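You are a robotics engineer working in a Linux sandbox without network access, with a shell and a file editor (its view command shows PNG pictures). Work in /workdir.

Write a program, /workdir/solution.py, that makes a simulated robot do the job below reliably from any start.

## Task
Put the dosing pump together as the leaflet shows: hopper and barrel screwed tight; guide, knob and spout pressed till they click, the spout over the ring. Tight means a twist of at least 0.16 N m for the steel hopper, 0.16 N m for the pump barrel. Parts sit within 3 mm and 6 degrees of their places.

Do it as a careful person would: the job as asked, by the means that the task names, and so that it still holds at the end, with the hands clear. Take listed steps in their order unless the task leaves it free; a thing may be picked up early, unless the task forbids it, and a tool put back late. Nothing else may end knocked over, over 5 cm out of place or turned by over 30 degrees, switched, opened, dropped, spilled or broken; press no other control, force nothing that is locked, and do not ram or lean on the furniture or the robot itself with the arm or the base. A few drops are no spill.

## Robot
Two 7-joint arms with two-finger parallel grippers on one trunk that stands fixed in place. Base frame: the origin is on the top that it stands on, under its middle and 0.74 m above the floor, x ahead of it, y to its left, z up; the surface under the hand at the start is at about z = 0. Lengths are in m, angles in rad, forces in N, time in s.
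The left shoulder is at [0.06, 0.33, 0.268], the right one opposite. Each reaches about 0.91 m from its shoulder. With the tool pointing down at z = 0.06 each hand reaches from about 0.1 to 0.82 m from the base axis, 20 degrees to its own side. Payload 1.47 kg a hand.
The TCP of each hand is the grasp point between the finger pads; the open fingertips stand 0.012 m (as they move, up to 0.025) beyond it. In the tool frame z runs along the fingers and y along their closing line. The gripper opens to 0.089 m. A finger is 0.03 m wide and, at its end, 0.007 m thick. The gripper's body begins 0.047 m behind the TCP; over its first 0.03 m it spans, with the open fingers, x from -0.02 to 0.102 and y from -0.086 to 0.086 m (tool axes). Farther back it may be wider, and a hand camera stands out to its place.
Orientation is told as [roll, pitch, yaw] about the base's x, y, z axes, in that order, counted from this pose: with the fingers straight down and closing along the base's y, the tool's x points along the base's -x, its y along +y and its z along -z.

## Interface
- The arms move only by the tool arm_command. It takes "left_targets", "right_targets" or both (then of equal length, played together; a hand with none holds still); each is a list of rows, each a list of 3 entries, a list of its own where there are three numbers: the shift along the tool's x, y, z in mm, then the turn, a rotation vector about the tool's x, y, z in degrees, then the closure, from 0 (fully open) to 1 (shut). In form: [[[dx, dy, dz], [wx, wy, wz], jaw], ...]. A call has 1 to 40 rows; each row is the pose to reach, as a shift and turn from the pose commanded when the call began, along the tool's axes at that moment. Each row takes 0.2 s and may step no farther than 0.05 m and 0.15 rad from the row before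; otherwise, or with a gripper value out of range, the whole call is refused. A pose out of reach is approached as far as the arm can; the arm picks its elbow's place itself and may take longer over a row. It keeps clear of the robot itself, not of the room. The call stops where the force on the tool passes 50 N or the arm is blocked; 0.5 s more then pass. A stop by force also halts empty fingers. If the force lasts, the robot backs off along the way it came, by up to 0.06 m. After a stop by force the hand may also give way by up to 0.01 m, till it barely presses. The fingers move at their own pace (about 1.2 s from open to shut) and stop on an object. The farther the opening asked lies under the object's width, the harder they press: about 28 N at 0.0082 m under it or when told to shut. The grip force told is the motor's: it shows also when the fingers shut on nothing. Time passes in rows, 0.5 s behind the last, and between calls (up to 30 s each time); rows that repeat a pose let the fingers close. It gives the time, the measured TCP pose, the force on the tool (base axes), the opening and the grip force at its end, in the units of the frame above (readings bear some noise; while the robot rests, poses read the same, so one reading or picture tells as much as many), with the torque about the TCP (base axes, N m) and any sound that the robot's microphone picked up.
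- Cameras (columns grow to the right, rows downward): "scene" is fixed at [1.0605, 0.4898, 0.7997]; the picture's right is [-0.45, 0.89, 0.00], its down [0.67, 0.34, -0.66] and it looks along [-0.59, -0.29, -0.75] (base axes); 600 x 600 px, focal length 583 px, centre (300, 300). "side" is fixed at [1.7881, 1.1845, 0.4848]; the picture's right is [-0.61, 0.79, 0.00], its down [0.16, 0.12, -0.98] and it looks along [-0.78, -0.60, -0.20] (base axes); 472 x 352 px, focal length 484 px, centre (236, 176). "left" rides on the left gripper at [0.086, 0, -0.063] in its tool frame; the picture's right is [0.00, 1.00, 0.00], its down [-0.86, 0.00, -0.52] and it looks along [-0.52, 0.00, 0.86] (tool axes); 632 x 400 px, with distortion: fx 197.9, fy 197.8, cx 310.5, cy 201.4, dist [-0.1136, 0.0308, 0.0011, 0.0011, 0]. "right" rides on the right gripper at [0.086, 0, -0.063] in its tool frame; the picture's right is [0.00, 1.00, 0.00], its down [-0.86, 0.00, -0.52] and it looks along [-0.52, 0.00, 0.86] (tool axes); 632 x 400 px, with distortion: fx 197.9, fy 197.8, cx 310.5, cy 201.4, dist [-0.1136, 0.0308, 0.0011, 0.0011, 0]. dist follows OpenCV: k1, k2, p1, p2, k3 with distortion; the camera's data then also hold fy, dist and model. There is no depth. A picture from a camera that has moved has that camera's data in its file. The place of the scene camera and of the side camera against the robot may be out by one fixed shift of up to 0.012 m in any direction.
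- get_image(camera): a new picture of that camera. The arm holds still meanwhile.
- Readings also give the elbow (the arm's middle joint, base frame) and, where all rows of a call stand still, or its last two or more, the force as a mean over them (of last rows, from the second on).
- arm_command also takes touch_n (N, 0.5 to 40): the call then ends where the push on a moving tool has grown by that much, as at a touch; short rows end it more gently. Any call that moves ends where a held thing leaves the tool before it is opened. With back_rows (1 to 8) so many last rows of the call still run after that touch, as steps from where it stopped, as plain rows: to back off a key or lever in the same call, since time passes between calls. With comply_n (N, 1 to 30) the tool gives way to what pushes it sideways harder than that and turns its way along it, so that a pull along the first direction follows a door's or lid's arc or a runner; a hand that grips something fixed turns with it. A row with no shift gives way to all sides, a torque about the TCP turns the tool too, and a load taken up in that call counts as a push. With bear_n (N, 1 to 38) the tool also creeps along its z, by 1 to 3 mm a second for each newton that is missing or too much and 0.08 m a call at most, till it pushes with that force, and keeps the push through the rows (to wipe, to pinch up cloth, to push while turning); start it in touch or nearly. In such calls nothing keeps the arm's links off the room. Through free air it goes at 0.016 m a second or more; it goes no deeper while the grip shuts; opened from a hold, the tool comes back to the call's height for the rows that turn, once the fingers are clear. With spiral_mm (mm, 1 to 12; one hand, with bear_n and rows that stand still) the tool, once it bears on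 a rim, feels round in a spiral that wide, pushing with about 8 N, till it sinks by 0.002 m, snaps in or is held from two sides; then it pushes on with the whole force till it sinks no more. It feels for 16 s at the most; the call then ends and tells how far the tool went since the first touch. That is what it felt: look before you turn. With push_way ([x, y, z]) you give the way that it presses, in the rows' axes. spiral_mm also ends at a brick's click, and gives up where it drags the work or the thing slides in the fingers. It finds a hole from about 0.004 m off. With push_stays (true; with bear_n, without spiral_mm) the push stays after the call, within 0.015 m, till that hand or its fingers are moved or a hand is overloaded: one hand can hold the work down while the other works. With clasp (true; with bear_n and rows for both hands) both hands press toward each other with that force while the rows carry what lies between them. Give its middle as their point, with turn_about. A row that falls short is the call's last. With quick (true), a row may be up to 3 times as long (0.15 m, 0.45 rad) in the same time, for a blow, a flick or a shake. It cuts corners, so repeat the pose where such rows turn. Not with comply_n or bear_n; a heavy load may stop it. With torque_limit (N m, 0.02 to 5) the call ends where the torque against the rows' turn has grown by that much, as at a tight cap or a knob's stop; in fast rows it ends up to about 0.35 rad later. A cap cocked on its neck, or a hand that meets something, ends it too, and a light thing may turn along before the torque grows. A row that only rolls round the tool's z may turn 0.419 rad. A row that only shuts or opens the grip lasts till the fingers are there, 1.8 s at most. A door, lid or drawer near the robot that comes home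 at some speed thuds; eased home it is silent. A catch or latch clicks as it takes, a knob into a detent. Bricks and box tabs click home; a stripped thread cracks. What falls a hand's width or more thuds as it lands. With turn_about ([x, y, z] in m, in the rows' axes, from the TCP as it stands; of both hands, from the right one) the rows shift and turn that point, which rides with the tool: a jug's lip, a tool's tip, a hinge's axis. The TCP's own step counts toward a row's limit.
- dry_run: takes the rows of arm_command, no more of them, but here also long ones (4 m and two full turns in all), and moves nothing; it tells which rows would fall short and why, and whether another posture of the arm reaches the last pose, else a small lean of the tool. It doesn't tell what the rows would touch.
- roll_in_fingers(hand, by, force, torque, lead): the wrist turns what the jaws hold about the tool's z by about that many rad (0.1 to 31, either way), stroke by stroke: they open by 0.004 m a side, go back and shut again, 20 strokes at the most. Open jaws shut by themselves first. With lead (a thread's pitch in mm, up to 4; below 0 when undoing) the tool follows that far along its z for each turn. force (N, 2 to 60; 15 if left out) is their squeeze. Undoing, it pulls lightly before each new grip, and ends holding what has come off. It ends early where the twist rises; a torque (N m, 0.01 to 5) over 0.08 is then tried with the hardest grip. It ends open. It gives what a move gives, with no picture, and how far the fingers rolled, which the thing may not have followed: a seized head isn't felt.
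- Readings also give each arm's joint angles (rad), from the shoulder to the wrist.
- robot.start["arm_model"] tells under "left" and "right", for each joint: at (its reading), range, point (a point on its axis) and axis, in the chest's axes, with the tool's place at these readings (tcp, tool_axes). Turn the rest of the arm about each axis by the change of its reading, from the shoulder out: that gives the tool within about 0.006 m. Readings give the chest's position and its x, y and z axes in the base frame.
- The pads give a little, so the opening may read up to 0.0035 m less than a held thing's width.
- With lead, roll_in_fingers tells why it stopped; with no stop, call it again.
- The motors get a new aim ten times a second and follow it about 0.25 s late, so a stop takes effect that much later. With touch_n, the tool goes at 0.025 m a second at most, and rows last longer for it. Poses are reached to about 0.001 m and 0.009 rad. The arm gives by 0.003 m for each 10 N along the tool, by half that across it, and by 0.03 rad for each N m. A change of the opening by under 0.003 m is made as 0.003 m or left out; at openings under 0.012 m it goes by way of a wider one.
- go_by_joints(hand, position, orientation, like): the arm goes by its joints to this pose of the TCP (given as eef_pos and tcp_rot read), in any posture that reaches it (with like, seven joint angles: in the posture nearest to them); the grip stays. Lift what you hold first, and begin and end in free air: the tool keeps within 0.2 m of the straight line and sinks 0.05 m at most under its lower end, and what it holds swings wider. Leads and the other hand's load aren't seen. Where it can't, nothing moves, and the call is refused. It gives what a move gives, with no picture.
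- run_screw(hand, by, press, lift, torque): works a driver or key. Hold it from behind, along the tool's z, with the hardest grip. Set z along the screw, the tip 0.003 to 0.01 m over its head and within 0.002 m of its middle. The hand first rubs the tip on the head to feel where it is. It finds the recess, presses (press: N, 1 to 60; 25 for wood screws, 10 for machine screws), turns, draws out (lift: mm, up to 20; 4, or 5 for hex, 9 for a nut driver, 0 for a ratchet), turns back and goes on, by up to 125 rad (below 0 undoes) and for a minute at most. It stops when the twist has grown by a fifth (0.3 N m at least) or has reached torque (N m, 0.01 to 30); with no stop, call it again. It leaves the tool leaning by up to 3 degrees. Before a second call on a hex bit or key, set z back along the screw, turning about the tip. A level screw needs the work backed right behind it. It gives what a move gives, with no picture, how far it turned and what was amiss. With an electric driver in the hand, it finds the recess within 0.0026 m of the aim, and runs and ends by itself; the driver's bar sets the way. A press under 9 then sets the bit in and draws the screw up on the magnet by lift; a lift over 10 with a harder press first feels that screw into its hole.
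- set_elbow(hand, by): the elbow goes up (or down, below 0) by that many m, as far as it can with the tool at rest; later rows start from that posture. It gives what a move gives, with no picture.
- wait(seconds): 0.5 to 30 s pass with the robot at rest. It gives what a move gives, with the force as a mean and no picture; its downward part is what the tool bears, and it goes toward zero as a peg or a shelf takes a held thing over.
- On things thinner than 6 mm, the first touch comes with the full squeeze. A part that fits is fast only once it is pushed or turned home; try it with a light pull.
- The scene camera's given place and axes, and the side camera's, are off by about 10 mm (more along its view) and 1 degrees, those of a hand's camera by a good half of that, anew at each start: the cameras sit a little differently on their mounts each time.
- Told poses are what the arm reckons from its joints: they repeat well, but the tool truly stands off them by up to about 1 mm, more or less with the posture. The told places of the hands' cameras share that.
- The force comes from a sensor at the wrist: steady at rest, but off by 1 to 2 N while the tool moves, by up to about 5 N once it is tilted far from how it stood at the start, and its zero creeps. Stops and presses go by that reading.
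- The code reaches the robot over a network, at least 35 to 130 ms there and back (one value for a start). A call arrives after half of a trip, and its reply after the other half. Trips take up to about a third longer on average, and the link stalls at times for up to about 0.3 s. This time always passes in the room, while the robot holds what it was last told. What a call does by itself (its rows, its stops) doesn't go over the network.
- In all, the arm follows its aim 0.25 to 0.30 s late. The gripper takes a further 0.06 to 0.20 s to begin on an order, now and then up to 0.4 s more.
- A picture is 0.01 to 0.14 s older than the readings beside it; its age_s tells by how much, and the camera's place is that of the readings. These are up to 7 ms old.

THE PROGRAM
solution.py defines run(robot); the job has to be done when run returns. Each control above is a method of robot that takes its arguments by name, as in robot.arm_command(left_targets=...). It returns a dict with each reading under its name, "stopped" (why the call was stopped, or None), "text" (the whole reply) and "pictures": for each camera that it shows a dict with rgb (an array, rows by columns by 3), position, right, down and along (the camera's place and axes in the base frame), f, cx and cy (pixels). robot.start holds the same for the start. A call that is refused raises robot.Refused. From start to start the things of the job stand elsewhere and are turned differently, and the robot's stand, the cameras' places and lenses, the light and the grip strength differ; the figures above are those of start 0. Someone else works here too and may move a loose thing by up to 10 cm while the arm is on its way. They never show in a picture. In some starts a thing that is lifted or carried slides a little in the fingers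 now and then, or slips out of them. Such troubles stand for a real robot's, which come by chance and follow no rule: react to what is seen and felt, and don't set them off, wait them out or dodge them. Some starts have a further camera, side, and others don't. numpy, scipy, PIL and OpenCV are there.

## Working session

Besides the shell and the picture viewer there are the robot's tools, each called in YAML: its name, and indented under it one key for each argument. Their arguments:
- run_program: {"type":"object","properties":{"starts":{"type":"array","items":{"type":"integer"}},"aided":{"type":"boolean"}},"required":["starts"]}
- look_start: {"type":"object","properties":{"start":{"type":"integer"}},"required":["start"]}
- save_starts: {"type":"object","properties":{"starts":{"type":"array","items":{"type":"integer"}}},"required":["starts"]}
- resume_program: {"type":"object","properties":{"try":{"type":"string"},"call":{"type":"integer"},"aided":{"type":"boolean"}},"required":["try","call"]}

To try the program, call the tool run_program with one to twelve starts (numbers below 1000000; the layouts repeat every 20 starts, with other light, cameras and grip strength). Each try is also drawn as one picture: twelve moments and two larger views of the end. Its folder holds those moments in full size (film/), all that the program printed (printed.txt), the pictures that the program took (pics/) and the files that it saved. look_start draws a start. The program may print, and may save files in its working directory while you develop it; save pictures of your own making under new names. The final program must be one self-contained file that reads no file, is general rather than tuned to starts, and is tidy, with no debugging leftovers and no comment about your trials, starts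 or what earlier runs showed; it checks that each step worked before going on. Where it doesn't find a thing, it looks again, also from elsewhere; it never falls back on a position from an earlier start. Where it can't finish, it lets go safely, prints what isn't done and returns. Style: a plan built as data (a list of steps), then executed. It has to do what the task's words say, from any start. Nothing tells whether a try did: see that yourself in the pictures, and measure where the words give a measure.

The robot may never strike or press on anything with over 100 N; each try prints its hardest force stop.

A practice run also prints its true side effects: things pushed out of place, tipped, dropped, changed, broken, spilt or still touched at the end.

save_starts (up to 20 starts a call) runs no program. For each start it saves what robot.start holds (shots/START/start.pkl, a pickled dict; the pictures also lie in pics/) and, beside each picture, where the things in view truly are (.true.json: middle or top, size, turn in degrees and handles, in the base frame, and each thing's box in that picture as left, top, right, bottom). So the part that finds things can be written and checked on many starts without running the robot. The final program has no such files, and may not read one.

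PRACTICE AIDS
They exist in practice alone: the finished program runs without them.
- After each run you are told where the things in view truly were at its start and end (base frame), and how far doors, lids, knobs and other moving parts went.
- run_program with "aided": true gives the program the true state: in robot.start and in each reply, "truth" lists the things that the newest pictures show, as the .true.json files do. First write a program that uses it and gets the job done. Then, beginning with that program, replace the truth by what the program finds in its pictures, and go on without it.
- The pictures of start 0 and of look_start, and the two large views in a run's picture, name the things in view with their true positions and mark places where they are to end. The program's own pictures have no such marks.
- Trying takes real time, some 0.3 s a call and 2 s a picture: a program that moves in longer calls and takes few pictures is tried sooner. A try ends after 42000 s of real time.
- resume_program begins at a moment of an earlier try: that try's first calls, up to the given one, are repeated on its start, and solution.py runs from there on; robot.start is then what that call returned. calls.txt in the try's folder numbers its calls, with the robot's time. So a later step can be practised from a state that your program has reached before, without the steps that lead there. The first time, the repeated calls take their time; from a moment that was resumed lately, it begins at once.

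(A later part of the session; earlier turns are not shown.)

```bash
cd /workdir; sed -n 1,420p src/d_task.py
```

```text
# The job

@dataclass(frozen=True)
class Hold:
    """How a part sits in the fingers."""
    gripped: np.ndarray  # its foot in the tool frame, as it was gripped
    grip: Grip           # with the tilt at which the part is upright
    slide: float = 0.0   # how far it has slid down since

    @property
    def up(self):
        return Pose(UP, 0.0, self.grip.tilt).axes[2]

    @property
    def foot(self):
        return self.gripped - self.slide * self.up

    @property
    def hang(self):
        return -self.foot @ self.up

    def sagged(self, angle):
        """With the part pivoted about the pads, away from the side that the hand leans to."""
        pivoted = replace(self, grip=replace(self.grip, tilt=self.grip.tilt + angle * np.sign(self.grip.tilt)))
        return replace(pivoted, gripped=self.gripped + self.grip.pad * (self.up - pivoted.up))


def next_feeler(cells, gaps):
    """The cell, an untried one first, nearest to those where a part sank deepest; gaps: how high it stayed in each."""
    weights = np.exp((min(gaps.values()) - np.array(list(gaps.values()))) / 0.0004)
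    middle = weights @ np.array(list(gaps)) / weights.sum()
    return min(cells, key=lambda cell: (cell in gaps, np.linalg.norm((cell - middle) * [0.6, 1])))


class Assembly:
    """Carries out the steps of the plan."""

    def __init__(self, arm):
        self.arm, self.eyes = arm, Eyes(arm)
        self.things = {name: Thing(shape, [standing(TRAY_FLOOR * UP)]) for name, shape in LOOSE_SHAPES.items()}
        self.things["filling spout"] = Thing(LOOSE_SHAPES["filling spout"], [standing(SPOUT_HOLDER * UP)], COLLAR)
        self.things[PUMP] = Thing(BASE, [standing(np.zeros(3))], BOSS, (*BARREL_SEAT, 0.0))
        self.places = {}
        self.first_places, self.first_views = {}, []  # from before the work began
        self.surveys = 0
        self.sags = cycle(SAGS)
        self.step = None
        self.hold = None      # of the step's part, while it is carried
        self.seated = False   # whether that part is in its seat
        self.felt = False     # ... was felt going in there
        self.fixed = False    # ... and is screwed tight or clicked home
        self.bad_yaws = []    # yaws at which the hand did not get hold of it

    # Where things are

    def look(self):
        """A view, and the same with the carried part blanked out."""
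        view = self.eyes.look()
        return view, view.without(SHAPES[self.step.part].solids(self.carried()) if self.hold else [], self.eyes.mount)

    def survey(self, area=WORK_AREA):
        """Looks over the work area, each time from other sides, and finds whatever is not in the hand."""
        self.straighten_wrist()
        views = []
        for x, y, z, swivel, tilt in VIEWPOINTS:
            place = np.array([x, y, max(z, self.things[PUMP].shape.top + self.hang() + 0.02)])
            pose = Pose(place, easy_yaw(place) + swivel * (-1) ** self.surveys, tilt).drawn_in()
            self.arm.must_go(*([pose] if views else self.route(self.arm.aim, pose)))
            views.append(self.look()[1])
        if not self.surveys:
            self.get_bearings(views)
        for name in self.things:
            if name != self.step.part or not self.surveys:
                self.locate(name, WORK_AREA, views)
        if self.surveys and not self.hold and not self.seated:
            self.locate_lost(self.step.part, area, views)
        self.surveys += 1

    def get_bearings(self, views):
        """Finds the camera's mount and all things together."""
        self.eyes.mount = mount_from_features(views)
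        for _ in range(2):
            self.places = {name: self.eyes.find(thing, WORK_AREA, views)[0] for name, thing in self.things.items()}
            self.eyes.calibrate([(thing.shape, self.places[name]) for name, thing in self.things.items()], views)
        self.first_places, self.first_views = dict(self.places), views

    def locate(self, name, area, views):
        """Updates the place of a thing, or forgets it where the views don't show the thing."""
        thing = self.things[name]
        place, share = self.eyes.follow(thing.shape, self.places.pop(name), views) if name in self.places else (None, 0)
        if share < SURE:
            elsewhere, share_there = self.eyes.find(thing, area, views, self.posts(but=name))
            if share_there > max(share + 0.05, SEEN if len(views) > 1 else PLAIN):
                place, share = elsewhere, share_there
        if share > GLIMPSED:
            self.places[name] = place

    def locate_lost(self, name, area, views):
        """Looks for the step's part in its seat first, then wherever else it may have got to."""
        if PUMP in self.places:
            shape, seat = self.seated_shape(self.step.loose), self.seat(self.step.loose)
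            self.seated = self.eyes.rise(shape, seat, in_sight(views, seat), (0.0,))[1] > SEEN
        if self.seated:
            return
        if name in BODIES:
            self.locate_fallen(name, area, views)
        else:
            self.locate(name, area, views)

    def locate_fallen(self, name, area, views):
        """Looks for a part that may have fallen, in each of the ways in which it comes to rest."""
        body, posts = BODIES[name], self.posts(but=name)
        guises = [(Thing(SHAPES[name], body.stances(0.0, 1)), 1.0)]
        for lean in body.rests[:-1]:  # upside down it has the same outline, and the hollow of its foot shows faintly
            count, odds = (1, 1.12) if lean == PI else (int(24 + 500 * body.shape.top), 1.0)
            guises.append((Thing(body.shape, body.stances(lean, count)), odds))
        best = SEEN
        self.places.pop(name, None)
        for thing, odds in guises:
            place, share = self.eyes.find(thing, area, views, posts[posts[:, 2] > 0.015], self.settle)
            if share * odds > best:
                best, self.things[name], self.places[name] = share * odds, thing, place

    def settle(self, shape, place, views):
        """Like Eyes.settle; edges that were there before the work began count less for a lying part."""
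        place, share = self.eyes.settle(shape, place, views)
        if place.is_lying:
            share -= 0.5 * self.eyes.fit(shape, [place], in_sight(self.first_views, place))[1]
        return place, share

    def posts(self, but):
        """The upright cylinders that enclose all things but one."""
        posts = [self.things[name].shape.posts(place) for name, place in self.places.items() if name != but]
        return np.vstack([np.zeros((0, 4)), *posts])

    def place_of(self, name):
        if name not in self.places:
            self.survey()
        if name not in self.places:
            raise Trouble(f"the {name} is nowhere to be seen")
        return self.places[name]

    def spot(self, name, views):
        """Updates the place of a thing from near; tells how far that is from where it was thought to be."""
        before = self.places[name]
        self.locate(name, before.surroundings, views[-1:])
        if name not in self.places:
            raise Trouble(f"the {name} is not where it was")
        if len(views) > 1 and np.linalg.norm(self.places[name].foot - before.foot) < 0.004:
            self.places[name] = self.eyes.follow(self.things[name].shape, before, views)[0]
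        after = self.places[name]
        return np.linalg.norm(after.foot - before.foot) + 0.05 * np.linalg.norm(after.axes - before.axes)

    def seat(self, z):
        """The place of the step's part on the pump, at a height."""
        base = self.place_of(PUMP)
        return Place(base.world(np.array([*self.step.seat, z])), base.axes)

    def seated_shape(self, z):
        """The step's part at a height in its seat, with the pump around it."""
        return SHAPES[self.step.part].beside(self.things[PUMP].shape.shifted((*-np.array(self.step.seat), -z)))

    def carried(self):
        """The place of the part in the hand."""
        arm, grip = self.arm, self.hold.grip
        return Place(arm.place + arm.axes @ self.hold.foot, arm.axes @ Pose(UP, grip.facing or 0.0, grip.tilt).axes.T)

    def held_width(self):
        return self.hold.grip.width if self.hold else self.step.width

    def hang(self):
        return max(self.hold.hang, FINGER_REACH) if self.hold else FINGER_REACH

    # Choosing poses

    def clearance(self, points):
        """The room between some points and everything but the step's part."""
        posts = self.posts(but=self.step.part)
        beside = np.linalg.norm(points[:, None, :2] - posts[:, :2], axis=2) - posts[:, 3]
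        off_leaflet = points[:, 1] + LEAFLET_SLOPE * points[:, 2] - LEAFLET_FOOT
        return np.maximum(beside, points[:, 2:] - posts[:, 2]).min(initial=off_leaflet.min())

    def grip_poses(self, grip, place, liked_yaw=None):
        """The poses with room to spare for a grip on the part at a place, each with its cost; the best one first."""
        middle = easy_yaw(place.foot)
        liked_yaw = middle if liked_yaw is None else liked_yaw
        swivels = np.append(np.linspace(-2.8, 2.8, 29), np.clip(wrap(liked_yaw - middle), -2.8, 2.8))
        found = []
        for swivel in swivels if grip.may_swivel(place) else (-PI, PI):
            pose = grip.pose(place, middle + swivel)
            room = self.clearance(pose.outline(grip.opening))
            leeway = min(pose.leeway, pose.shifted((0.06 if self.step.is_round else 0.03) * UP).leeway)
            if room > 0.002 and leeway > 0:
                strain = 100 * max(0, 0.018 - room) + 60 * max(0, 0.012 - leeway)
                found.append((strain + 0.3 * abs(wrap(pose.yaw - liked_yaw)) + abs(grip.tilt), pose))
        return sorted(found, key=itemgetter(0))

    def least_cost(self, grips, places):
        """The cost of the best of some grips on the part at the best of some places."""
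        costs = [cost for grip, place in product(grips, places) for cost, _ in self.grip_poses(grip, place)]
        return min(costs, default=np.inf)

    def free_places(self, lean):
        """Where the part can be set down at a lean, on the floor of the tray that valve and hopper came from."""
        body = BODIES[self.step.part]
        one, other = (self.first_places[name].foot[:2] for name in ("inlet valve", "steel hopper"))
        spots = [one + (other - one) * part for part in (0.1, 0.3, 0.5, 0.7)]
        places = [stance.moved(*spot) for spot, stance in product(spots, body.stances(lean, 24))]
        return [place for place in places if self.clearance(np.vstack(body.shape.solids(place))) > 0.006]

    def turning_grips(self, lean):
        """The grips that turn a fallen part on to its next rest, each with the cost of setting it down there."""
        body = BODIES[self.step.part]
        rest = body.next_rest(lean)
        places = self.free_places(rest)
        costs = {grip: self.least_cost([grip], places) for grip in body.grips(lean, rest, TILTS)}
        return {grip: cost for grip, cost in costs.items() if cost < np.inf}

    def seat_poses(self, grip):
        seat = self.seat(self.step.loose)
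        narrow = replace(grip, opening=min(grip.opening, grip.width + RELEASE))
        return self.grip_poses(narrow, seat, seat.yaw - PI if self.step.seat == BARREL_SEAT else None)

    def best_in_reach(self, options, onward=lambda choice, pose: []):
        """Of options (cost, choice, pose), the choice and pose of the cheapest that the arm gets to, and on from."""
        for _, choice, pose in sorted(options, key=itemgetter(0))[:24]:
            if self.arm.can_go(*self.route(self.arm.aim, pose), *onward(choice, pose)):
                return choice, pose
        raise Trouble("the hand has no room or no reach for it")

    def choose_grip(self):
        """A grip for the loose part that also serves where the part goes next, and the pose for it."""
        step = self.step
        at_seat = {grip: self.seat_poses(grip) for grip in step.grips}
        place = self.place_of(step.part)
        if place.lean < 0.6:
            further_costs = {grip: poses[0][0] for grip, poses in at_seat.items() if poses}
        else:
            body = BODIES[step.part]
            shifting_grips = body.grips(place.lean, body.nearest_rest(place.lean), (-0.4, 0.0, 0.4, 0.8))
            further_costs = dict.fromkeys(shifting_grips, 4.0) | self.turning_grips(place.lean)
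        options = [(cost + further + 3 * sum(abs(np.sin(pose.yaw - bad)) < 0.5 for bad in self.bad_yaws), grip, pose)
                   for grip, further in further_costs.items() for cost, pose in self.grip_poses(grip, place)]
        if step.is_round:
            return self.best_in_reach(options)
        return self.best_in_reach(options, lambda grip, pose: self.route(pose, at_seat[grip][0][1], 0.05))

    def choose_seat_grip(self, grips):
        """The best of some grips for the part in its seat, and the pose for it."""
        return self.best_in_reach([(cost, grip, pose) for grip in grips for cost, pose in self.seat_poses(grip)])

    def choose_stroke(self, place, opening):
        """The longest stroke that the hand has room for around a part: its least and its greatest yaw."""
        yaws = easy_yaw(place) + np.arange(-2.8, 2.81, 0.1)
        free = [self.clearance(Pose(place, yaw, 0.0).outline(opening)) > 0.007 for yaw in yaws]
        strokes = [(yaws[i], yaws[j]) for i in range(len(yaws)) for j in range(i + 3, min(i + 17, len(yaws)))
                   if all(free[i:j + 1])]
        if not strokes:
            raise Trouble("there is no room to turn it")
        return max(strokes, key=lambda stroke: stroke[1] - stroke[0] - 0.05 * abs(np.mean(stroke) - self.arm.aim.yaw))

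    # Moving about

    def route(self, start, goal, hang=None):
        """From one pose to another over everything; hang is how far the load reaches under the TCP."""
        hang = hang or self.hang()

        def ascent(pose):
            reach = np.clip(np.linalg.norm((pose.place - SHOULDER)[:2]), 0.27, 0.66)
            high = at_height(SHOULDER + reach * level(azimuth(pose.place)), max(pose.place[2], OVER_THE_PUMP + hang))
            tilt = pose.tilt if self.step.is_round else 0.0
            return [pose.raised(OVER_LOOSE_PARTS + hang), Pose(high, pose.yaw, tilt).drawn_in()]

        return ascent(start) + ascent(goal)[::-1] + [goal]

    def travel(self, goal):
        self.arm.must_go(*self.route(self.arm.aim, goal))

    def straighten_wrist(self):
        """A steep tilt can leave the wrist bent the other way, where it has too little range."""
        arm = self.arm
        if arm.is_wrist_flipped:
            arm.go(*self.route(arm.aim, replace(arm.aim, place=HIGH_PLACE)))
            if arm.place[2] < HIGH_PLACE[2] - 0.06:
                raise Trouble("the hand does not get high enough to turn over")
            arm.unwind()

    def go_to_lookout(self, yaw, tilt=0.0):
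        """Takes the camera over the seat, high above the pump."""
        place = self.seat(OVER_THE_PUMP + self.hang()).foot + 0.06 * level(yaw)
        self.travel(Pose(place, yaw, tilt if self.step.is_round else 0.0).drawn_in())

    def is_over_seat(self):
        return np.linalg.norm((self.arm.place - self.seat(0.0).foot)[:2]) < 0.03 and self.step.is_round

    def go_over_seat(self, grips):
        """Takes the hand over the part in its seat; tells which of the grips is to follow."""
        if self.is_over_seat():
            return grips[0]
        grip, pose = self.choose_seat_grip(grips)
        self.travel(pose.raised(pose.place[2] + 0.05))
        return grip

    def let_go(self):
        """Opens the fingers a little and draws them off the part."""
        arm = self.arm
        if arm.is_gripping:
            arm.set_opening(max(arm.width, self.held_width() if self.hold else 0.0) + RELEASE)
        self.hold = None
        arm.resume()
        arm.go(arm.aim.raised(arm.aim.place[2] + 0.05), stride=0.02)

    # Taking a part to its seat

    def pick(self):
        arm, part = self.arm, self.step.part
        for _ in range(3):
            grip, pose = self.choose_grip()
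            arm.jaw = arm.jaw_for(grip.opening)
            above = Pose.putting(CAMERA_PLACE, self.places[part].foot, pose.yaw, pose.tilt)
            above = replace(above, place=at_height(above.place, max(0.15, pose.place[2] + 0.06)))
            self.travel(above if above.leeway > 0.005 and 0 <= pose.tilt < 0.8 else pose.raised(pose.place[2] + 0.08))
            arm.raise_elbow()
            views = [self.eyes.look()]
            if self.spot(part, views) > 0.012:
                continue
            pose = grip.pose(self.places[part], pose.yaw)
            arm.must_go(pose.raised(arm.aim.place[2]), pose.shifted(0.04 * UP))
            views.append(self.eyes.look())
            if self.spot(part, views) < 0.006:
                return self.take(grip, grip.pose(self.places[part], pose.yaw))
        raise Trouble("it does not stay in one place")

    def take(self, grip, pose):
        arm, part = self.arm, self.step.part
        arm.bring(np.zeros(3), pose.place + 0.03 * UP, pose.yaw, pose.tilt)
        unloaded = arm.force[2]
        if not arm.go(arm.aim.shifted(-0.03 * UP), touch_n=6):
            arm.must_go(arm.aim.shifted(0.001 * UP))
        if arm.place[2] - pose.place[2] < grip.depth / 2 + 0.001:
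            arm.set_opening(0)
        if not -0.004 < arm.width - grip.width < 0.006:
            self.bad_yaws.append(pose.yaw)
            del self.places[part]
            raise Trouble("the fingers did not get hold of it")
        foot = arm.axes.T @ (self.places[part].foot - arm.place)
        foot[1] = pose.axes[:, 1] @ (self.places[part].foot - pose.place)  # the fingers have centred it
        self.hold = Hold(foot, replace(grip, tilt=grip.tilt + arm.read("tcp_rot")[1] - pose.tilt))
        arm.must_go(arm.aim.shifted(0.03 * UP), stride=0.002, dwell=3)
        if unloaded - arm.force[2] > self.step.heft:
            arm.go(arm.aim.shifted(-0.03 * UP), stride=0.002, touch_n=5)
            self.let_go()
            raise Trouble("it is stuck in its holder")

    def set_down(self, places, next_grips=()):
        """Sets the carried part down at the one of some places that suits the hand best, now and for a next grip."""
        arm = self.arm
        place, pose = self.best_in_reach([(cost + min(5, self.least_cost(next_grips, [place])), place, pose)
                                          for place in places for cost, pose in self.grip_poses(self.hold.grip, place)])
        self.travel(Pose.putting(self.hold.foot, place.foot + 0.02 * UP, pose.yaw, pose.tilt))
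        self.check_hold()
        arm.go(arm.aim.shifted(-0.03 * UP), stride=0.002, touch_n=3)
        self.let_go()
        self.places.pop(self.step.part, None)
        return place

    def fetch(self):
        """Gets the part into the hand. A fallen one is laid where the hand can turn it, and set on its foot."""
        for _ in range(5):
            if not self.hold:
                self.pick()
            if self.places[self.step.part].lean < 0.6:
                return
            rest = self.hold.grip.rest
            place = self.set_down(self.free_places(rest), self.turning_grips(rest) if rest else self.step.grips)
            self.survey(place.surroundings)
        raise Trouble("it does not stay on its foot")

    def check_hold(self):
        if self.arm.width < self.held_width() / 2:
            raise Trouble("it slipped out of the fingers")

    def watch(self):
        """Measures how far the carried part has slid, and gives a view of what is around it."""
        self.check_hold()
        view, around = self.look()
        if not self.step.slack:
            unslid = self.carried().moved(z=self.hold.slide)
            rise, share = self.eyes.rise(SHAPES[self.step.part], unslid, [view], np.arange(-0.012, 0.001, 0.002))
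            if share > SEEN:
                self.hold = replace(self.hold, slide=-rise if rise < -0.0012 else 0.0)
        return around

    def over_seat(self, z, yaw, aside=(0.0, 0.0)):
        """What puts the carried part over its seat at a height, as Pose.putting takes it."""
        seat, grip = self.seat(z), self.hold.grip
        yaw = grip.pose(seat, yaw).yaw
        return self.hold.foot, seat.foot + turn(0, 0, yaw) @ [*aside, 0.0], yaw, grip.tilt

    def carry(self):
        """Brings the part to just over its seat; gives the views of the pump that it went by."""
        arm, entry = self.arm, self.step.entry + min(self.step.slack, 0.006)
        for _ in range(3):
            yaw = self.choose_seat_grip([self.hold.grip])[1].yaw
            self.go_to_lookout(yaw, self.hold.grip.tilt)
            views = [self.watch()]
            if self.spot(PUMP, views) > 0.01:
                continue
            self.travel(Pose.putting(*self.over_seat(entry + 0.012, yaw)))
            views.append(self.watch())
            if self.spot(PUMP, views) < 0.005:
                arm.bring(*self.over_seat(entry + 0.005, yaw))
                return views
        raise Trouble("the pump does not stay in one place")

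    def sink(self):
        """Lowers the carried part until it touches, slowly at first; tells how far over its seat it is then."""
        arm, step = self.arm, self.step
        for most, stride in ((0.014 + step.slack / 2, 0.0007), (0.1, 0.002)):
            drop = min(most, self.carried().foot[2] - step.loose + 0.003)
```

```bash
cd /workdir; sed -n 420,625p src/d_task.py; cat src/b_zeyes.py
```

```text
            drop = min(most, self.carried().foot[2] - step.loose + 0.003)
            if drop < stride or not arm.go(arm.aim.shifted(-drop * UP), stride=stride, touch_n=3):
                break
        self.check_hold()
        return self.carried().foot[2] - step.loose

    def gauge(self):
        """Measures how far the carried part has slid, by setting its foot on the rim of the seat."""
        arm, step = self.arm, self.step
        arm.must_go(arm.aim.shifted((step.entry - step.loose + 0.004) * UP))
        arm.bring(*self.over_seat(self.carried().foot[2], arm.aim.yaw, (0.008, 0.0)), within=0.001)
        self.hold = replace(self.hold, slide=self.hold.slide + self.sink() + step.loose - step.entry)

    def lower(self, views):
        """Lowers the part into its seat. Where it lands on a rim, looks again and tries a little to the side."""
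        arm, step = self.arm, self.step
        cells = [cell for cell in FEELERS if np.hypot(*cell) < 0.0022 or not step.is_round]
        cell, gaps = (0.0, 0.0), {}
        for count in range(PECKS):
            gap = self.sink()
            if gap > step.slack + 0.002 and count % 4 == 0:
                self.spot(PUMP, [*views, self.watch()])
                gap = self.carried().foot[2] - step.loose
            if gap <= step.slack + 0.002:
                self.seated = self.felt = True
                return
            gaps = {tried: high for tried, high in gaps.items() if high < gap + 0.004} | {cell: gap}
            cell = next_feeler(cells, gaps)
            if step.gauged and count % 8 == 3:
                self.gauge()
            arm.must_go(arm.aim.shifted(0.004 * UP))
            arm.bring(*self.over_seat(self.carried().foot[2], arm.aim.yaw, cell))
        if not step.is_round:
            self.hold = self.hold.sagged(next(self.sags))
        raise Trouble("it does not go into its seat")

    # Fixing it there

    def inspect(self, z):
        """Checks by sight that the part stands in its seat at a height; tells where it is."""
        arm, step = self.arm, self.step
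        part = self.seated_shape(z)
        above = max(self.things[PUMP].shape.top, z + SHAPES[step.part].top) + 0.055
        for yaw in arm.aim.yaw - np.array([0.0, 0.8, 1.6]) * np.copysign(1, arm.aim.yaw - easy_yaw(arm.place)):
            if not step.is_round:
                self.go_to_lookout(yaw)
            elif yaw != arm.aim.yaw or abs(arm.aim.tilt) > 0.3 or not self.is_over_seat():
                self.travel(Pose(self.seat(above).foot, yaw, 0.0).drawn_in())  # the camera's slant shows heights
            view = self.eyes.look()
            self.spot(PUMP, [view.without(SHAPES[step.part].solids(self.seat(z)), self.eyes.mount)])
            rise = swing = 0.0
            if step.is_round:
                rise, share = self.eyes.rise(part, self.seat(z), [view], np.arange(-0.006, 0.013, 0.002))
            else:
                swing, share = self.eyes.swing(part, self.seat(z), [view])
            is_seen = share > (GLIMPSED if self.felt else SEEN) and rise > step.home - z - 0.004
            if is_seen and rise < 0.003 + step.slack / 4 and abs(swing) < np.radians(5 if self.fixed else 20):
                return self.seat(z).moved(z=min(rise, 0.0), yaw=swing)
        if not self.fixed:
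            self.seated = self.felt = False
            self.places.pop(step.part, None)
            if is_seen:
                self.places[step.part] = self.seat(z).moved(z=rise, yaw=swing)
        raise Trouble("it is not seen sitting in its seat")

    def screw(self):
        """Turns the part down its thread, stroke by stroke, until it is tight."""
        arm, step = self.arm, self.step
        place = self.inspect(step.loose)
        grip = self.go_over_seat(step.grips[:1]).pose(place, 0.0).place
        lowest = grip - (place.foot[2] - step.home) * UP
        opening = step.width + RELEASE
        low, high = self.choose_stroke(lowest, opening)
        arm.must_go(replace(arm.aim, place=at_height(arm.aim.place, grip[2] + 0.05)), Pose(grip + 0.05 * UP, high, 0.0))
        arm.set_opening(opening)
        arm.bring(np.zeros(3), grip + 0.03 * UP, high, 0.0, 0.001)
        arm.must_go(arm.aim.shifted(-0.03 * UP), touch_n=6)
        for _ in range(int(7 * PI / (high - low)) + 3):
            arm.bring(np.zeros(3), grip, high, 0.0, 0.001)
            idle = arm.twist
            arm.set_opening(0)
            self.check_hold()
            sink = (high - low) / (2 * PI) * THREAD_PITCH
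            if not arm.go(Pose(arm.aim.place - sink * UP, low, 0.0), torque_limit=0.08) and self.tighten(low, idle):
                self.fixed = True
                return self.let_go()
            grip = at_height(grip, max(lowest[2], grip[2] - (high - arm.aim.yaw) / (2 * PI) * THREAD_PITCH))
            arm.set_opening(opening)
        raise Trouble("it does not come tight")

    def tighten(self, low, idle):
        """Turns on in small steps, reading the twist at rest; tells whether that came to be tight."""
        arm, twists = self.arm, [0.0]
        while arm.aim.yaw > low - 0.05 and len(twists) < 30 and (len(twists) < 6 or max(twists[-3:]) > 0.06):
            arm.must_go(Pose(arm.aim.place, arm.aim.yaw - 0.035, 0.0), dwell=2)
            twists.append(arm.twist - idle)
            if min(twists[-2:]) >= TIGHT or twists[-1] >= 1.5 * TIGHT:
                return True
        return False

    def press(self):
        """Sets the fingertips on the part, turns it the right way and presses ever harder till it snaps home."""
        arm, step = self.arm, self.step
        place = self.inspect(step.loose)
        grip = self.go_over_seat(step.presses)
        pose = grip.pose(replace(place, foot=self.seat(step.loose).foot), arm.aim.yaw)
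        arm.set_opening(grip.opening)
        arm.bring(np.zeros(3), pose.place + 0.02 * UP, pose.yaw, pose.tilt)
        arm.go(arm.aim.shifted(-0.02 * UP), stride=0.002, touch_n=4)
        if not step.is_round:
            arm.set_opening(0)
            if abs(arm.width - grip.width) > 0.003:
                raise Trouble("the fingers did not get hold of it")
            arm.must_go(grip.pose(self.seat(step.loose), pose.yaw), swing=0.05, dwell=1)
        if arm.go(arm.aim.shifted(-0.012 * UP), stride=0.002, touch_n=4):
            raise Trouble("the fingertips did not meet it")
        for force in (10, 18, 25, 31, 38, 38):
            if not arm.snapped:
                arm.push_down(force)
        if not arm.snapped:
            arm.push_on()
        self.fixed = arm.snapped
        arm.relax()
        if not self.fixed:
            raise Trouble("it does not click")
        self.let_go()
        arm.set_opening(step.grips[0].opening)

    # Whole steps

    def attempt(self):
        """Does whatever is left of the step, and checks the outcome."""
        step = self.step
        if not self.seated and step.part not in self.places:
            self.survey()
        if not self.seated:
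            self.fetch()
            self.lower(self.carry())
            self.let_go()
        if step.screwed and not self.fixed:
            self.screw()
        if step.presses and not self.fixed:
            self.press()
        self.inspect(step.home)

    def recover(self):
        """Gets the hand clear after a trouble, with the part if it still holds that."""
        arm, step = self.arm, self.step
        if self.hold and arm.width > self.held_width() / 2:
            arm.go(arm.aim.shifted(max(0.01, step.entry + 0.015 - self.carried().foot[2]) * UP), stride=0.02)
            return
        if step.part in self.places and (self.hold or self.places[step.part].foot[2] < step.loose - 0.01):
            del self.places[step.part]
        self.let_go()

    def do(self, step):
        self.step, self.hold, self.bad_yaws = step, None, []
        self.seated = self.felt = self.fixed = self.arm.snapped = False
        for attempts_left in reversed(range(ATTEMPTS)):
            try:
                self.attempt()
                break
            except Trouble as trouble:
                print(f"{step.part}: {trouble}")
                self.recover()
                if not attempts_left:
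                    raise
        self.add_to_pump(step)

    def add_to_pump(self, step):
        del self.things[step.part]
        self.places.pop(step.part, None)
        pump = self.things[PUMP]
        self.things[PUMP] = replace(pump, shape=pump.shape + SHAPES[step.part].shifted((*step.seat, step.home)))
        if step.part == "hopper lid":
            self.things[PUMP] = replace(self.things[PUMP], mark=SHAPES[step.part], marked_at=(*step.seat, step.home))

    def withdraw(self):
        """Sets a part that is still held back where it stood, and takes the hand clear of the pump."""
        arm = self.arm
        if self.hold:
            self.set_down([self.places[self.step.part]])
        arm.go(replace(arm.aim, place=at_height(arm.aim.place, max(arm.aim.place[2], OVER_THE_PUMP + 0.06))).drawn_in())


def run(robot):
    right = Arm(robot, "right", robot.start)
    job = None
    to_do = list(PLAN)
    try:
        right.go(Pose(at_height(right.place, RIGHT_HAND_REST[2]), 0.0, 0.0), Pose(np.array(RIGHT_HAND_REST), 0.0, 0.0))
        job = Assembly(Arm(robot, "left", right.reading))
        while to_do:
            job.do(to_do[0])
            print(f"{to_do.pop(0).part}: done")
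    except Trouble as trouble:
        print(f"Not done: {', '.join(step.part for step in to_do)} ({trouble})")
    try:
        if job:
            job.withdraw()
    except Trouble as trouble:
        print(f"The hand is not clear of the work ({trouble})")
# Finding things

@dataclass(frozen=True)
class Thing:
    """A shape and the ways in which it may stand. One that isn't round is found by a round mark on it."""
    shape: Shape
    stances: list
    mark: Shape = None
    marked_at: tuple = (0.0, 0.0, 0.0)


def in_sight(views, place):
    return [view for view in views if np.linalg.norm(view.place - place.foot) < SIGHT]


class Eyes:
    """Finds things in the pictures of a hand's camera."""

    def __init__(self, arm):
        self.arm, self.mount = arm, np.zeros(6)

    def look(self):
        return View(self.arm.picture()).without(self.arm.fingers(), self.mount)

    def fit(self, shape, guesses, views, spread=(0.003, 0.003, 0.03), **options):
        """The best of the places that a shape settles in from several guesses, and the share of it that is seen."""
        fits = []
        for guess in guesses:
            change, share = adjust(lambda x: [(view, shape, guess.moved(*x), self.mount) for view in views],
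                                   spread, **options)
            fits.append((guess.moved(*change), share * colouring(shape, guess.moved(*change), views, self.mount)))
        return max(fits, key=itemgetter(1))

    def follow(self, shape, place, views):
        """The place of a shape that stands within a few mm of the given one, and the share of it that is seen."""
        views = in_sight(views, place)
        near = self.fit(shape, [place], views)
        farther = self.fit(shape, [place.moved(*0.0025 * level(way)[:2]) for way in np.arange(4) * PI / 2], views)
        return farther if farther[1] > near[1] + 0.03 else near

    def rise(self, shape, place, views, rises):
        """How much higher than the given place a shape stands, and the share of it that is seen."""
        found, share = self.fit(shape, [place.moved(z=z) for z in rises], views, (0.0003, 0.0003, 0.003, 0.004),
                                reaches=(2.5, 2, 1.5, 1.5))
        return found.foot[2] - place.foot[2], share

    def swing(self, shape, place, views):
        """How far a shape is turned from the given place, and the share of it that is seen."""
        guesses = [place.moved(yaw=yaw) for yaw in np.arange(-0.3, 0.31, 0.1)]
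        found, share = self.fit(shape, guesses, views, (0.0005, 0.0005, 0.1))
        return wrap(found.yaw - place.yaw), share

    def turned_about_mark(self, thing, mark, views):
        """The likeliest place of a thing whose mark is at the given point."""
        places = [standing(mark - turn(0, 0, yaw) @ thing.marked_at, yaw) for yaw in np.arange(-PI, PI, 0.05)]
        return max(places, key=lambda place: likeness(thing.shape, place, np.zeros((1, 3)), views, self.mount)[0])

    def settle(self, shape, place, views):
        """Like follow, for a round part that has come to rest on anything low: its height and lean are open too."""
        views = in_sight(views, place)
        guesses, spread = [place, place.moved(z=-TRAY_FLOOR)], [0.003, 0.003, 0.05, 0.003]
        if place.is_lying:
            guesses.append(place.moved(*shape.top * place.axes[:2, 2], yaw=PI))
            spread.append(0.06)
        place, share = self.fit(shape, [self.fit(shape, guesses, views, spread)[0]], views, spread)
        in_view = sum(view.clear[view.cells(view.outline(shape, place, self.mount)[1])].mean() for view in views)
        return place, share * ramp(in_view, 0.5, 2.0)

    def find(self, thing, area, views, taken=(), refine=None):
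        """The place of a thing within an area, and the share of it that is seen."""
        shape, stances = thing.mark or thing.shape, [stance.moved(z=thing.marked_at[2]) for stance in thing.stances]
        fits = []
        for place in search(shape, stances, area, taken, views, self.mount):
            if thing.mark:
                place = self.turned_about_mark(thing, self.fit(shape, [place], views)[0].foot, views)
            fits.append((refine or self.follow)(thing.shape, place, views))
        return max(fits, key=itemgetter(1))

    def calibrate(self, things, views):
        """Refines the camera's mount together with the places of known shapes."""
        pairs = [(index, view) for index, (_, place) in enumerate(things) for view in in_sight(views, place)]
        mount = self.mount

        def sightings(x):
            places = [place.moved(*change) for (_, place), change in zip(things, x[6:].reshape(-1, 3))]
            return [(view, things[index][0], places[index], mount + x[:6]) for index, view in pairs]

        change, _ = adjust(sightings, [*MOUNT_SPREAD, *(0.003, 0.003, 0.03) * len(things)])
        self.mount = mount + change[:6]
```

```bash
cd /workdir; cat src/c_arm.py; cat dev/pl.py; cat dev/r4.py | head -60; cat src/z_dev.py
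```

```text
# The arm

def azimuth(point):
    return np.arctan2(point[1] - SHOULDER[1], point[0] - SHOULDER[0])


def easy_yaw(point):
    """The yaw at which the wrist is in the middle of its range, the camera facing outward."""
    return azimuth(point) - PI


def fingertip(width):
    """How far the fingertips stand beyond the TCP at this opening."""
    return np.sqrt(0.055 ** 2 - (width / 2 - 0.009) ** 2) - 0.030


@dataclass(frozen=True)
class Pose:
    """A pose of the TCP. A tilt leans the wrist away from the camera's side."""
    place: np.ndarray
    yaw: float
    tilt: float

    @property
    def axes(self):
        return turn(0, 0, self.yaw) @ turn(0, self.tilt, 0) @ TOOL_DOWN

    @staticmethod
    def putting(tool_point, target, yaw, tilt):
        """The pose that brings a point of the tool frame to the target."""
        return Pose(target - Pose(target, yaw, tilt).axes @ tool_point, yaw, tilt)

    def shifted(self, shift):
        return Pose(self.place + shift, self.yaw, self.tilt)

    def way_to(self, goal, stride, swing):
        count = int(max(1, np.ceil(np.linalg.norm(goal.place - self.place) / stride),
                        np.ceil(np.hypot(goal.yaw - self.yaw, goal.tilt - self.tilt) / swing)))
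        return [Pose(self.place + (goal.place - self.place) * s, self.yaw + (goal.yaw - self.yaw) * s,
                     self.tilt + (goal.tilt - self.tilt) * s) for s in np.arange(1, count + 1) / count]

    @property
    def leeway(self):
        """How far the pose lies within the arm's reach."""
        along = self.axes[:, 2]
        to_shoulder = SHOULDER - (self.place - 0.247 * along)
        depth = to_shoulder @ along
        span = np.hypot(depth, np.linalg.norm(to_shoulder - depth * along) - 0.076)
        return min(span - 0.16, 0.646 - span, PI + 0.1 - abs(self.yaw - easy_yaw(self.place)))

    def raised(self, z):
        """The highest pose straight above, up to a height, that the arm reaches."""
        rises = np.arange(z - self.place[2], 0.0, -0.005)
        return next((pose for pose in (self.shifted(rise * UP) for rise in rises) if pose.leeway > 0.002), self)

    def drawn_in(self):
        """The nearest pose on the level line through the shoulder that the arm reaches with ease."""
        outward = level(azimuth(self.place))
        shifts = sorted(np.arange(-0.2, 0.15, 0.005), key=abs)
        return next((pose for pose in (self.shifted(s * outward) for s in shifts) if pose.leeway > 0.017), self)

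    def outline(self, opening):
        """Points on the outside of the gripper, its camera and the wrist."""
        tip, half = fingertip(opening), opening / 2
        corners = [(0.015, half + 0.007, tip), (0.015, half + 0.012, tip - 0.030), (0.016, half + 0.030, tip - 0.048),
                   (0.016, half + 0.038, tip - 0.060), (0.025, 0.060, -0.075), (0.040, 0.050, -0.110),
                   (0.045, 0.040, -0.155), (0.050, 0.040, -0.200), (0.050, 0.040, -0.245), (0.050, 0.040, -0.290)]
        points = [(sx * x, sy * y, z) for x, y, z in corners for sx in (-1, 0, 1) for sy in (-1, 1)]
        points += [(x, y, -0.047) for x in (0.065, 0.085, 0.105) for y in (-0.024, 0.0, 0.024)]
        return self.place + np.array(points) @ self.axes.T


class Arm:
    """Drives one arm by absolute poses and keeps its latest readings."""

    def __init__(self, robot, side, reading):
        self.robot, self.side, self.reading = robot, side, reading
        self.jaw = self.jaw_for(self.width)
        self.snapped = False  # set when a catch is heard
        self.aim = Pose(self.place, self.read("joint angles")[6] + easy_yaw(self.place) if side == "left" else 0.0, 0.0)
        self.resume()

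    def read(self, name):
        return np.array(self.reading[f"{self.side}_{name}"])

    @property
    def place(self):
        return self.read("eef_pos")

    @property
    def axes(self):
        return Rotation.from_euler("xyz", self.read("tcp_rot")).as_matrix() @ TOOL_DOWN

    @property
    def force(self):
        return self.read("contact_force")

    @property
    def twist(self):
        return float(self.read("wrist_torque")[2])

    @property
    def width(self):
        return float(self.read("grip_width"))

    @property
    def is_gripping(self):
        return self.jaw == 1

    @property
    def is_wrist_flipped(self):
        *_, roll, bend, _ = self.read("joint angles")
        return bend < 0 or abs(roll) > 2

    @staticmethod
    def jaw_for(opening):
        return float(np.clip(1 - opening / FULL_OPENING, 0, 1))

    def resume(self):
        """Takes the measured pose for the commanded one."""
        _, tilt, yaw = self.read("tcp_rot")
        self.aim = Pose(self.place, self.aim.yaw + wrap(yaw - self.aim.yaw), tilt)
        self.aim_axes = self.axes

    def rows(self, poses):
        into_tool, rows, last = self.aim_axes.T, [], np.zeros(3)
        for pose in poses:
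            short = Rotation.from_matrix(into_tool @ pose.axes).as_rotvec(degrees=True)
            long = short * (1 - 360 / max(np.linalg.norm(short), 1e-9))
            last = long if np.linalg.norm(long - last) < np.linalg.norm(short - last) - 90 else short
            rows.append([(1000 * into_tool @ (pose.place - self.aim.place)).tolist(), last.tolist(), self.jaw])
        return rows

    def call(self, control, **arguments):
        try:
            self.reading = control(**arguments)
        except self.robot.Refused as refusal:
            raise Trouble(f"a move was refused ({refusal})") from refusal
        self.snapped |= "snap" in self.reading["text"].partition("heard:")[2]

    def command(self, rows, **options):
        self.call(self.robot.arm_command, **{f"{self.side}_targets": rows}, **options)

    def raise_elbow(self):
        """Swings the elbow up, away from the trunk, while the tool stays where it is."""
        self.call(self.robot.set_elbow, hand=self.side, by=0.3)
        self.resume()

    def unwind(self):
        """Goes by the joints into the easy posture."""
        self.call(self.robot.go_by_joints, hand=self.side, position=HIGH_PLACE.tolist(), orientation=[0.0, 0.0, PI],
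                  like=EASY_POSTURE)
        self.aim = Pose(HIGH_PLACE, easy_yaw(HIGH_PLACE), 0.0)
        self.resume()

    def picture(self):
        return self.robot.get_image(camera=self.side)["pictures"][self.side]

    def fingers(self):
        """The corners of the fingers' links."""
        tip, half = fingertip(self.width), self.width / 2
        links = ([(half, tip), (half + 0.007, tip), (half + 0.012, tip - 0.03), (half, tip - 0.035)],
                 [(half, tip - 0.03), (half + 0.013, tip - 0.025), (half + 0.038, tip - 0.04),
                  (half + 0.045, tip - 0.06), (0.07, -0.05), (half, -0.05)],
                 [(0, -0.04), (0.09, -0.04), (0, -0.06), (0.09, -0.06)])
        return [self.place + np.array([(x, side * y, z) for y, z in link for x in (-0.015, 0.015)]) @ self.axes.T
                for link in links for side in (-1, 1)]

    def way(self, goals, stride, swing):
        poses = [self.aim]
        for goal in goals:
            poses += poses[-1].way_to(goal, stride, swing)
        return poses[1:]

    def go(self, *goals, stride=0.04, swing=0.13, dwell=0, **options):
        """Moves through the goals; tells whether it got to the last one."""
        poses = self.way(goals, stride, swing)
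        poses += poses[-1:] * dwell
        while poses:
            batch, poses = poses[:22], poses[22:]
            self.command(self.rows(batch), **options)
            self.aim, self.aim_axes = batch[-1], batch[-1].axes
            off = np.linalg.norm(self.place - self.aim.place) + 0.1 * np.linalg.norm(self.axes - self.aim_axes)
            if self.reading["stopped"] or off > 0.012:
                self.resume()
                return False
        return True

    def must_go(self, *goals, **options):
        if not self.go(*goals, **options):
            raise Trouble(f"the arm stopped short ({self.reading['stopped'] or 'out of reach'})")

    def can_go(self, *goals):
        try:
            reply = self.robot.dry_run(**{f"{self.side}_targets": self.rows(self.way(goals, 0.5, 1.0))})
        except self.robot.Refused:
            return False
        return "every row is in reach" in reply["text"]

    def bring(self, tool_point, target, yaw, tilt, within=0.0005):
        """Sets a point of the tool frame on the target, correcting by the readings."""
        goal = Pose.putting(tool_point, target, yaw, tilt)
        self.must_go(goal, dwell=1)
        for _ in range(4):
            miss = target - (self.place + self.axes @ tool_point)
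            if np.linalg.norm(miss * [1, 1, 0.5]) < within and np.linalg.norm(self.axes - goal.axes) < 0.012:
                break
            self.resume()
            self.must_go(goal, dwell=1)

    def set_opening(self, opening):
        self.jaw = self.jaw_for(opening)
        self.command([[[0, 0, 0], [0, 0, 0], self.jaw]])

    def push_down(self, force):
        down = (self.axes.T @ -UP).tolist()
        self.command([[[0, 0, 0], [0, 0, 0], self.jaw]] * 6, bear_n=force, comply_n=2, push_way=down)
        self.resume()

    def push_on(self, **options):
        """Aims 6 mm deeper than the arm does now."""
        self.command([[(self.axes.T @ UP * -depth).tolist(), [0, 0, 0], self.jaw] for depth in (2, 4, 6)], **options)
        self.resume()

    def relax(self):
        """Ends a push: after a stop by touch the arm holds the pose that it is in."""
        if not self.reading["stopped"]:
            self.push_on(touch_n=2)


"""load(run) -> views of a run's left pictures (fingers masked), with the run's final mount"""
import sys,glob,json,re,time; sys.dont_write_bytecode=True
from PIL import Image
exec(''.join(open(f'/workdir/src/{n}.py').read() for n in ('a_head','b_sight','c_arm','b_zeyes')),globals())
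np.set_printoptions(precision=1,suppress=True,linewidth=190)
def hand_solids(p,R,w):
    tip,h=fingertip(w),w/2
    links=([(h,tip),(h+.007,tip),(h+.012,tip-.03),(h,tip-.035)],[(h,tip-.03),(h+.013,tip-.025),(h+.038,tip-.04),(h+.045,tip-.06),(.07,-.05),(h,-.05)],[(0,-.04),(.09,-.04),(0,-.06),(.09,-.06)])
    return [p+np.array([(x,side*y,z) for y,z in link for x in (-.015,.015)])@R.T for link in links for side in (-1,1)]
def mount_of(run):
    return np.array(eval(re.findall(r'mount (\[.*\])',open(f'/workdir/runs/{run}/log.txt').read())[-1]))/1000
def pic(run,k,w=0.035):
    """k = 'pic' number of the log"""
    f=sorted(glob.glob(f'/workdir/runs/{run}/pics/*_left.png'),key=lambda f:int(f.split('/')[-1].split('_')[0]))[k]
    p=json.load(open(f[:-4]+'.json')); p['rgb']=np.array(Image.open(f).convert('RGB')); v=View(p)
    c,s=.8555,.5178; R=v.axes@np.array([[0,1,0],[-c,0,-s],[-s,0,c]])
    v.tcp=v.place-R@CAMERA_PLACE; v.R=R
    return v.without(hand_solids(v.tcp,R,w),mount_of(run))
def eyes(run):
    e=Eyes(None); e.mount=mount_of(run); return e
def draw(v,items,mount,k=4,box=None):
    im=cv2.resize(v.rgb,None,fx=k,fy=k,interpolation=cv2.INTER_CUBIC)[...,::-1].copy()
    m=cv2.resize(v.clear,None,fx=k,fy=k,interpolation=cv2.INTER_NEAREST)==0; im[m]=im[m]//2+np.array([0,0,60],np.uint8)
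    P=[]
    for shape,place in items:
        _,px,n=v.outline(shape,place,mount); P+=list(px)
        for p in px: cv2.circle(im,(int(((p.real+.5)*k-.5)*16),int(((p.imag+.5)*k-.5)*16)),14,(0,0,255),-1,cv2.LINE_AA,4)
    if box:
        c=np.mean(P); x=int(np.clip(c.real*k-box/2,0,im.shape[1]-box)); y=int(np.clip(c.imag*k-box/2,0,im.shape[0]-box)); im=im[y:y+box,x:x+box]
    return im
def sheet(ims,cols,out='/workdir/view/c.png'):
    h,w=ims[0].shape[:2]; rows=-(-len(ims)//cols); W=np.zeros((rows*h,cols*w,3),np.uint8)
    for i,im in enumerate(ims): W[i//cols*h:i//cols*h+im.shape[0],i%cols*w:i%cols*w+im.shape[1]]=im
    cv2.imwrite(out,W)
"""offline: chains that right a fallen part, over layouts and random places"""
import sys; sys.path.insert(0,'/workdir/dev'); sys.dont_write_bytecode=True
import os,collections,time; os.chdir('/tmp')
exec(''.join(open('/workdir/src/'+f).read() for f in ('a_head.py','b_sight.py','c_arm.py','b_zeyes.py','d_task.py')))
from lay import layout
class A:
    aim=Pose(np.array([.4,.3,.3]),3.,0.)
    def can_go(s,*a): return True
def job(n,k):
    T=layout(n); j=Assembly(A())
    for name,th in j.things.items():
        t=T['dosing pump base' if name==PUMP else name]; c=np.array(t['centre'][:2]); y=np.radians(t['yaw'])
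        if 'spout' in name: c=c-.023*level(y-PI/2)[:2]
        j.places[name]=standing([*c,th.stances[0].foot[2]],y)
    j.first_places=dict(j.places)
    for st in PLAN[:k]: j.add_to_pump(st)
    j.step=PLAN[k]; return j
def chain(j,p):
    part=j.step.part; out=[]
    for _ in range(5):
        j.places[part]=p
        if p.lean<.6: j.choose_grip(); return out
        g,pose=j.choose_grip(); nxt=j.turning_grips(g.rest) if g.rest else j.step.grips
        p,q=j.best_in_reach([(c+min(5,j.least_cost(nxt,[p])),p,q) for p in j.free_places(g.rest) for c,q in j.grip_poses(g,p)])
        out.append('%.2f>%.2f'%(pose.tilt,q.tilt))
        if 'lid' in part and p.lean<3: return out
    return ['LOOP']
if __name__=='__main__':
  rng=np.random.default_rng(0)
  for k in map(int,sys.argv[1]):
    b=BODIES[PLAN[k].part]
    for lean in b.rests[:-1]:
        if k==2 and lean<3: continue
        R=[]; t=time.time()
        for n in (0,1,2,3,4,7,12,17):
            j=job(n,k); a=j.places[j.step.part].foot; s=j.seat(0).foot
            while 1:
                c=a+(s-a)*rng.uniform(0,1)+rng.normal(0,.04,3); p=b.stances(lean,50)[rng.integers(50)].moved(*c[:2])
                if j.clearance(np.vstack(b.shape.solids(p)))>.004: break
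            try: R.append(','.join(chain(j,p)))
            except Trouble: R.append('NONE')
        print(PLAN[k].part,'%.2f'%lean,len(b.grips(lean,next(r for r in b.rests if r<lean-.6),TILTS)),R,'%.0fs'%(time.time()-t),flush=True)


# ---- development logging
import functools,time as _t
_L=open('log.txt','w'); _S={'n':0,'T':{},'pic':0}
def _log(*a): print(*a,file=_L,flush=True)
def _r(x,k=1000): return np.round(np.array(x,float)*k,1).tolist()
def _truth(o):
    t=o.get('truth') or []
    for x in (t['things'] if isinstance(t,dict) else t): _S['T'][x['name']]=x
def _tr(name):
    t=_S['T'].get('dosing pump base' if name==PUMP else name)
    return '' if not t else 'TRUE %s y%s t%s z%s'%(_r(t['centre'][:2]),t['yaw'],t['tilt'],_r(t['foot_top_z']))
def _wrap(cls,name,after=None):
    f=getattr(cls,name)
    @functools.wraps(f)
    def g(s,*a,**k):
        if not after: _log('#%d %s'%(_S['n'],name), s.step.part if name=='attempt' else '')
        o=f(s,*a,**k)
        if after: after(s,o,*a,**k)
        return o
    setattr(cls,name,g)
def _cmd(s,o,rows,**k):
    l=s.reading; _truth(l); j=_S.get('job')
    if (k and ('touch_n' not in k or len(rows)<9)) or l['stopped'] or 'heard' in l['text'] or 'reach' in l['text']:
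        ex=[x[:110] for x in l['text'].split('\n') if not x.startswith(('left_','right_','chest','clock','left joints','stopped'))]
        _log('   #%d t%.0f'%(_S['n'],l['clock']),' '.join('%s=%s'%(a[:6],b) for a,b in k.items() if a!='push_way'),'p',_r(s.place),'rot',np.round(s.read('tcp_rot'),2).tolist(),'F',_r(s.force,1),'Tz %.2f w%.1f'%(s.twist,1000*s.width),'foot %s'%_r(j.carried().foot) if j and j.hold else '',(l['stopped'] or '')[13:50],ex or '')
_wrap(Arm,'command',_cmd)
_wrap(Arm,'raise_elbow',lambda s,o:_log('    elbow',np.round(s.read('elbow'),2).tolist(),np.round(s.read('joint angles'),2).tolist()))
_wrap(Arm,'unwind',lambda s,o:_log('    UNWIND',_r(s.place),np.round(s.read('joint angles'),2).tolist(),s.reading['text'][:200].replace('\n',' | ')))
_wrap(Eyes,'follow',lambda s,o,sh,p,v:_S.get('quiet') or _log('     follow',len(v),_r(o[0].foot),'y%.1f'%np.degrees(o[0].yaw),'share %.2f'%o[1]))
_wrap(Eyes,'rise',lambda s,o,*a:_log('     rise %.1f share %.2f'%(1000*o[0],o[1]),_tr(_S['job'].step.part)))
_wrap(Eyes,'swing',lambda s,o,*a:_log('     swing %.1f share %.2f'%(np.degrees(o[0]),o[1]),_tr(_S['job'].step.part)))
_find=Eyes.find
def _f(s,*a,**k):
    _S['quiet']=1; o=_find(s,*a,**k); _S['quiet']=0; _log('     FIND',_r(o[0].foot),'y%.1f'%np.degrees(o[0].yaw),'lean %.0f'%np.degrees(o[0].lean),'share %.2f'%o[1]); return o
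Eyes.find=_f
_wrap(Assembly,'spot',lambda s,o,n,v:_log('    spot',n,'pic',_S['pic'],'moved %.1f'%(1000*o),_tr(n)))
_wrap(Assembly,'sink',lambda s,o:_log('    DOWN' if o<=s.step.slack+.002 else '    RIM',s.step.part,_r(s.carried().foot),'seat',_r(s.seat(s.step.loose).foot),_tr(s.step.part)))
_wrap(Assembly,'choose_grip',lambda s,o:_log('    grip tilt %.2f'%o[0].tilt,o[0].facing and round(o[0].facing,2),'world %.2f w%.0f rest %.2f'%(o[1].tilt,1000*o[0].width,o[0].rest),'swivel %.2f'%(o[1].yaw-easy_yaw(o[1].place))))
_wrap(Assembly,'tighten',lambda s,o,l,idle:_log('    tighten',o,'%.2f'%(s.arm.twist-idle)))
_take=Assembly.take
def _tk(s,*a):
    f=s.arm.force; _take(s,*a); _log('    weight %.2f'%(f-s.arm.force)[2],_tr(s.step.part))
Assembly.take=_tk
_wrap(Eyes,'calibrate',lambda s,o,*a:_log('  mount',_r(s.mount)))
_wrap(Assembly,'locate_fallen',lambda s,o,n,a,v:_log('    FALLEN',n in s.places and (_r(s.places[n].world(BODIES[n].shape.top/2*UP)),round(np.degrees(s.places[n].lean))),_tr(n)))
for _n in 'attempt survey take set_down gauge carry lower inspect screw press recover withdraw'.split(): _wrap(Assembly,_n)
_init=Assembly.__init__
def _i(s,arm):
    _init(s,arm); _S['job']=s
    for st in _SKIP: s.add_to_pump(st)
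Assembly.__init__=_i
def _first(s,o,v):
    if _SKIP:
        t=_S['T']['washed hopper tray']; c=standing([*t['centre'][:2],0],np.radians(t['yaw']))
        s.first_places.update({'inlet valve':standing(c.world(np.array([.045,-.065,0]))),'steel hopper':standing(c.world(np.array([-.03,.055,0])))})
_wrap(Assembly,'get_bearings',_first)
_run=run; _SKIP=[]
def run(robot):
    global PLAN,print
    _truth(robot.start)
    for name in('arm_command','dry_run','get_image','set_elbow','go_by_joints'):
        def w(f=getattr(robot,name),name=name,**k):
            _S['n']+=1
            if _S['n']>1500: raise RuntimeError('too many calls')
            o=f(**k)
            if name=='get_image': _S['pic']+=1; _truth(o)
            if name=='dry_run' and 'every row is in' not in o['text']: _log('    dry:',o['text'][:260].replace('\n',' | '))
            return o
        setattr(robot,name,w)
    import builtins
    def print(*a,**k):
        if k: return builtins.print(*a,**k)
        builtins.print('PRINT',*a,file=_L,flush=True)
        if not a[0].endswith(': done'): builtins.print(*a)
    if robot.start['clock']>1: _SKIP[:]=PLAN[:RESUME_AT]; PLAN=PLAN[RESUME_AT:]
    _run(robot); _log('end calls',_S['n'],'t',_S['job'].arm.reading['clock'],'cpu %.0f'%_t.process_time())
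```

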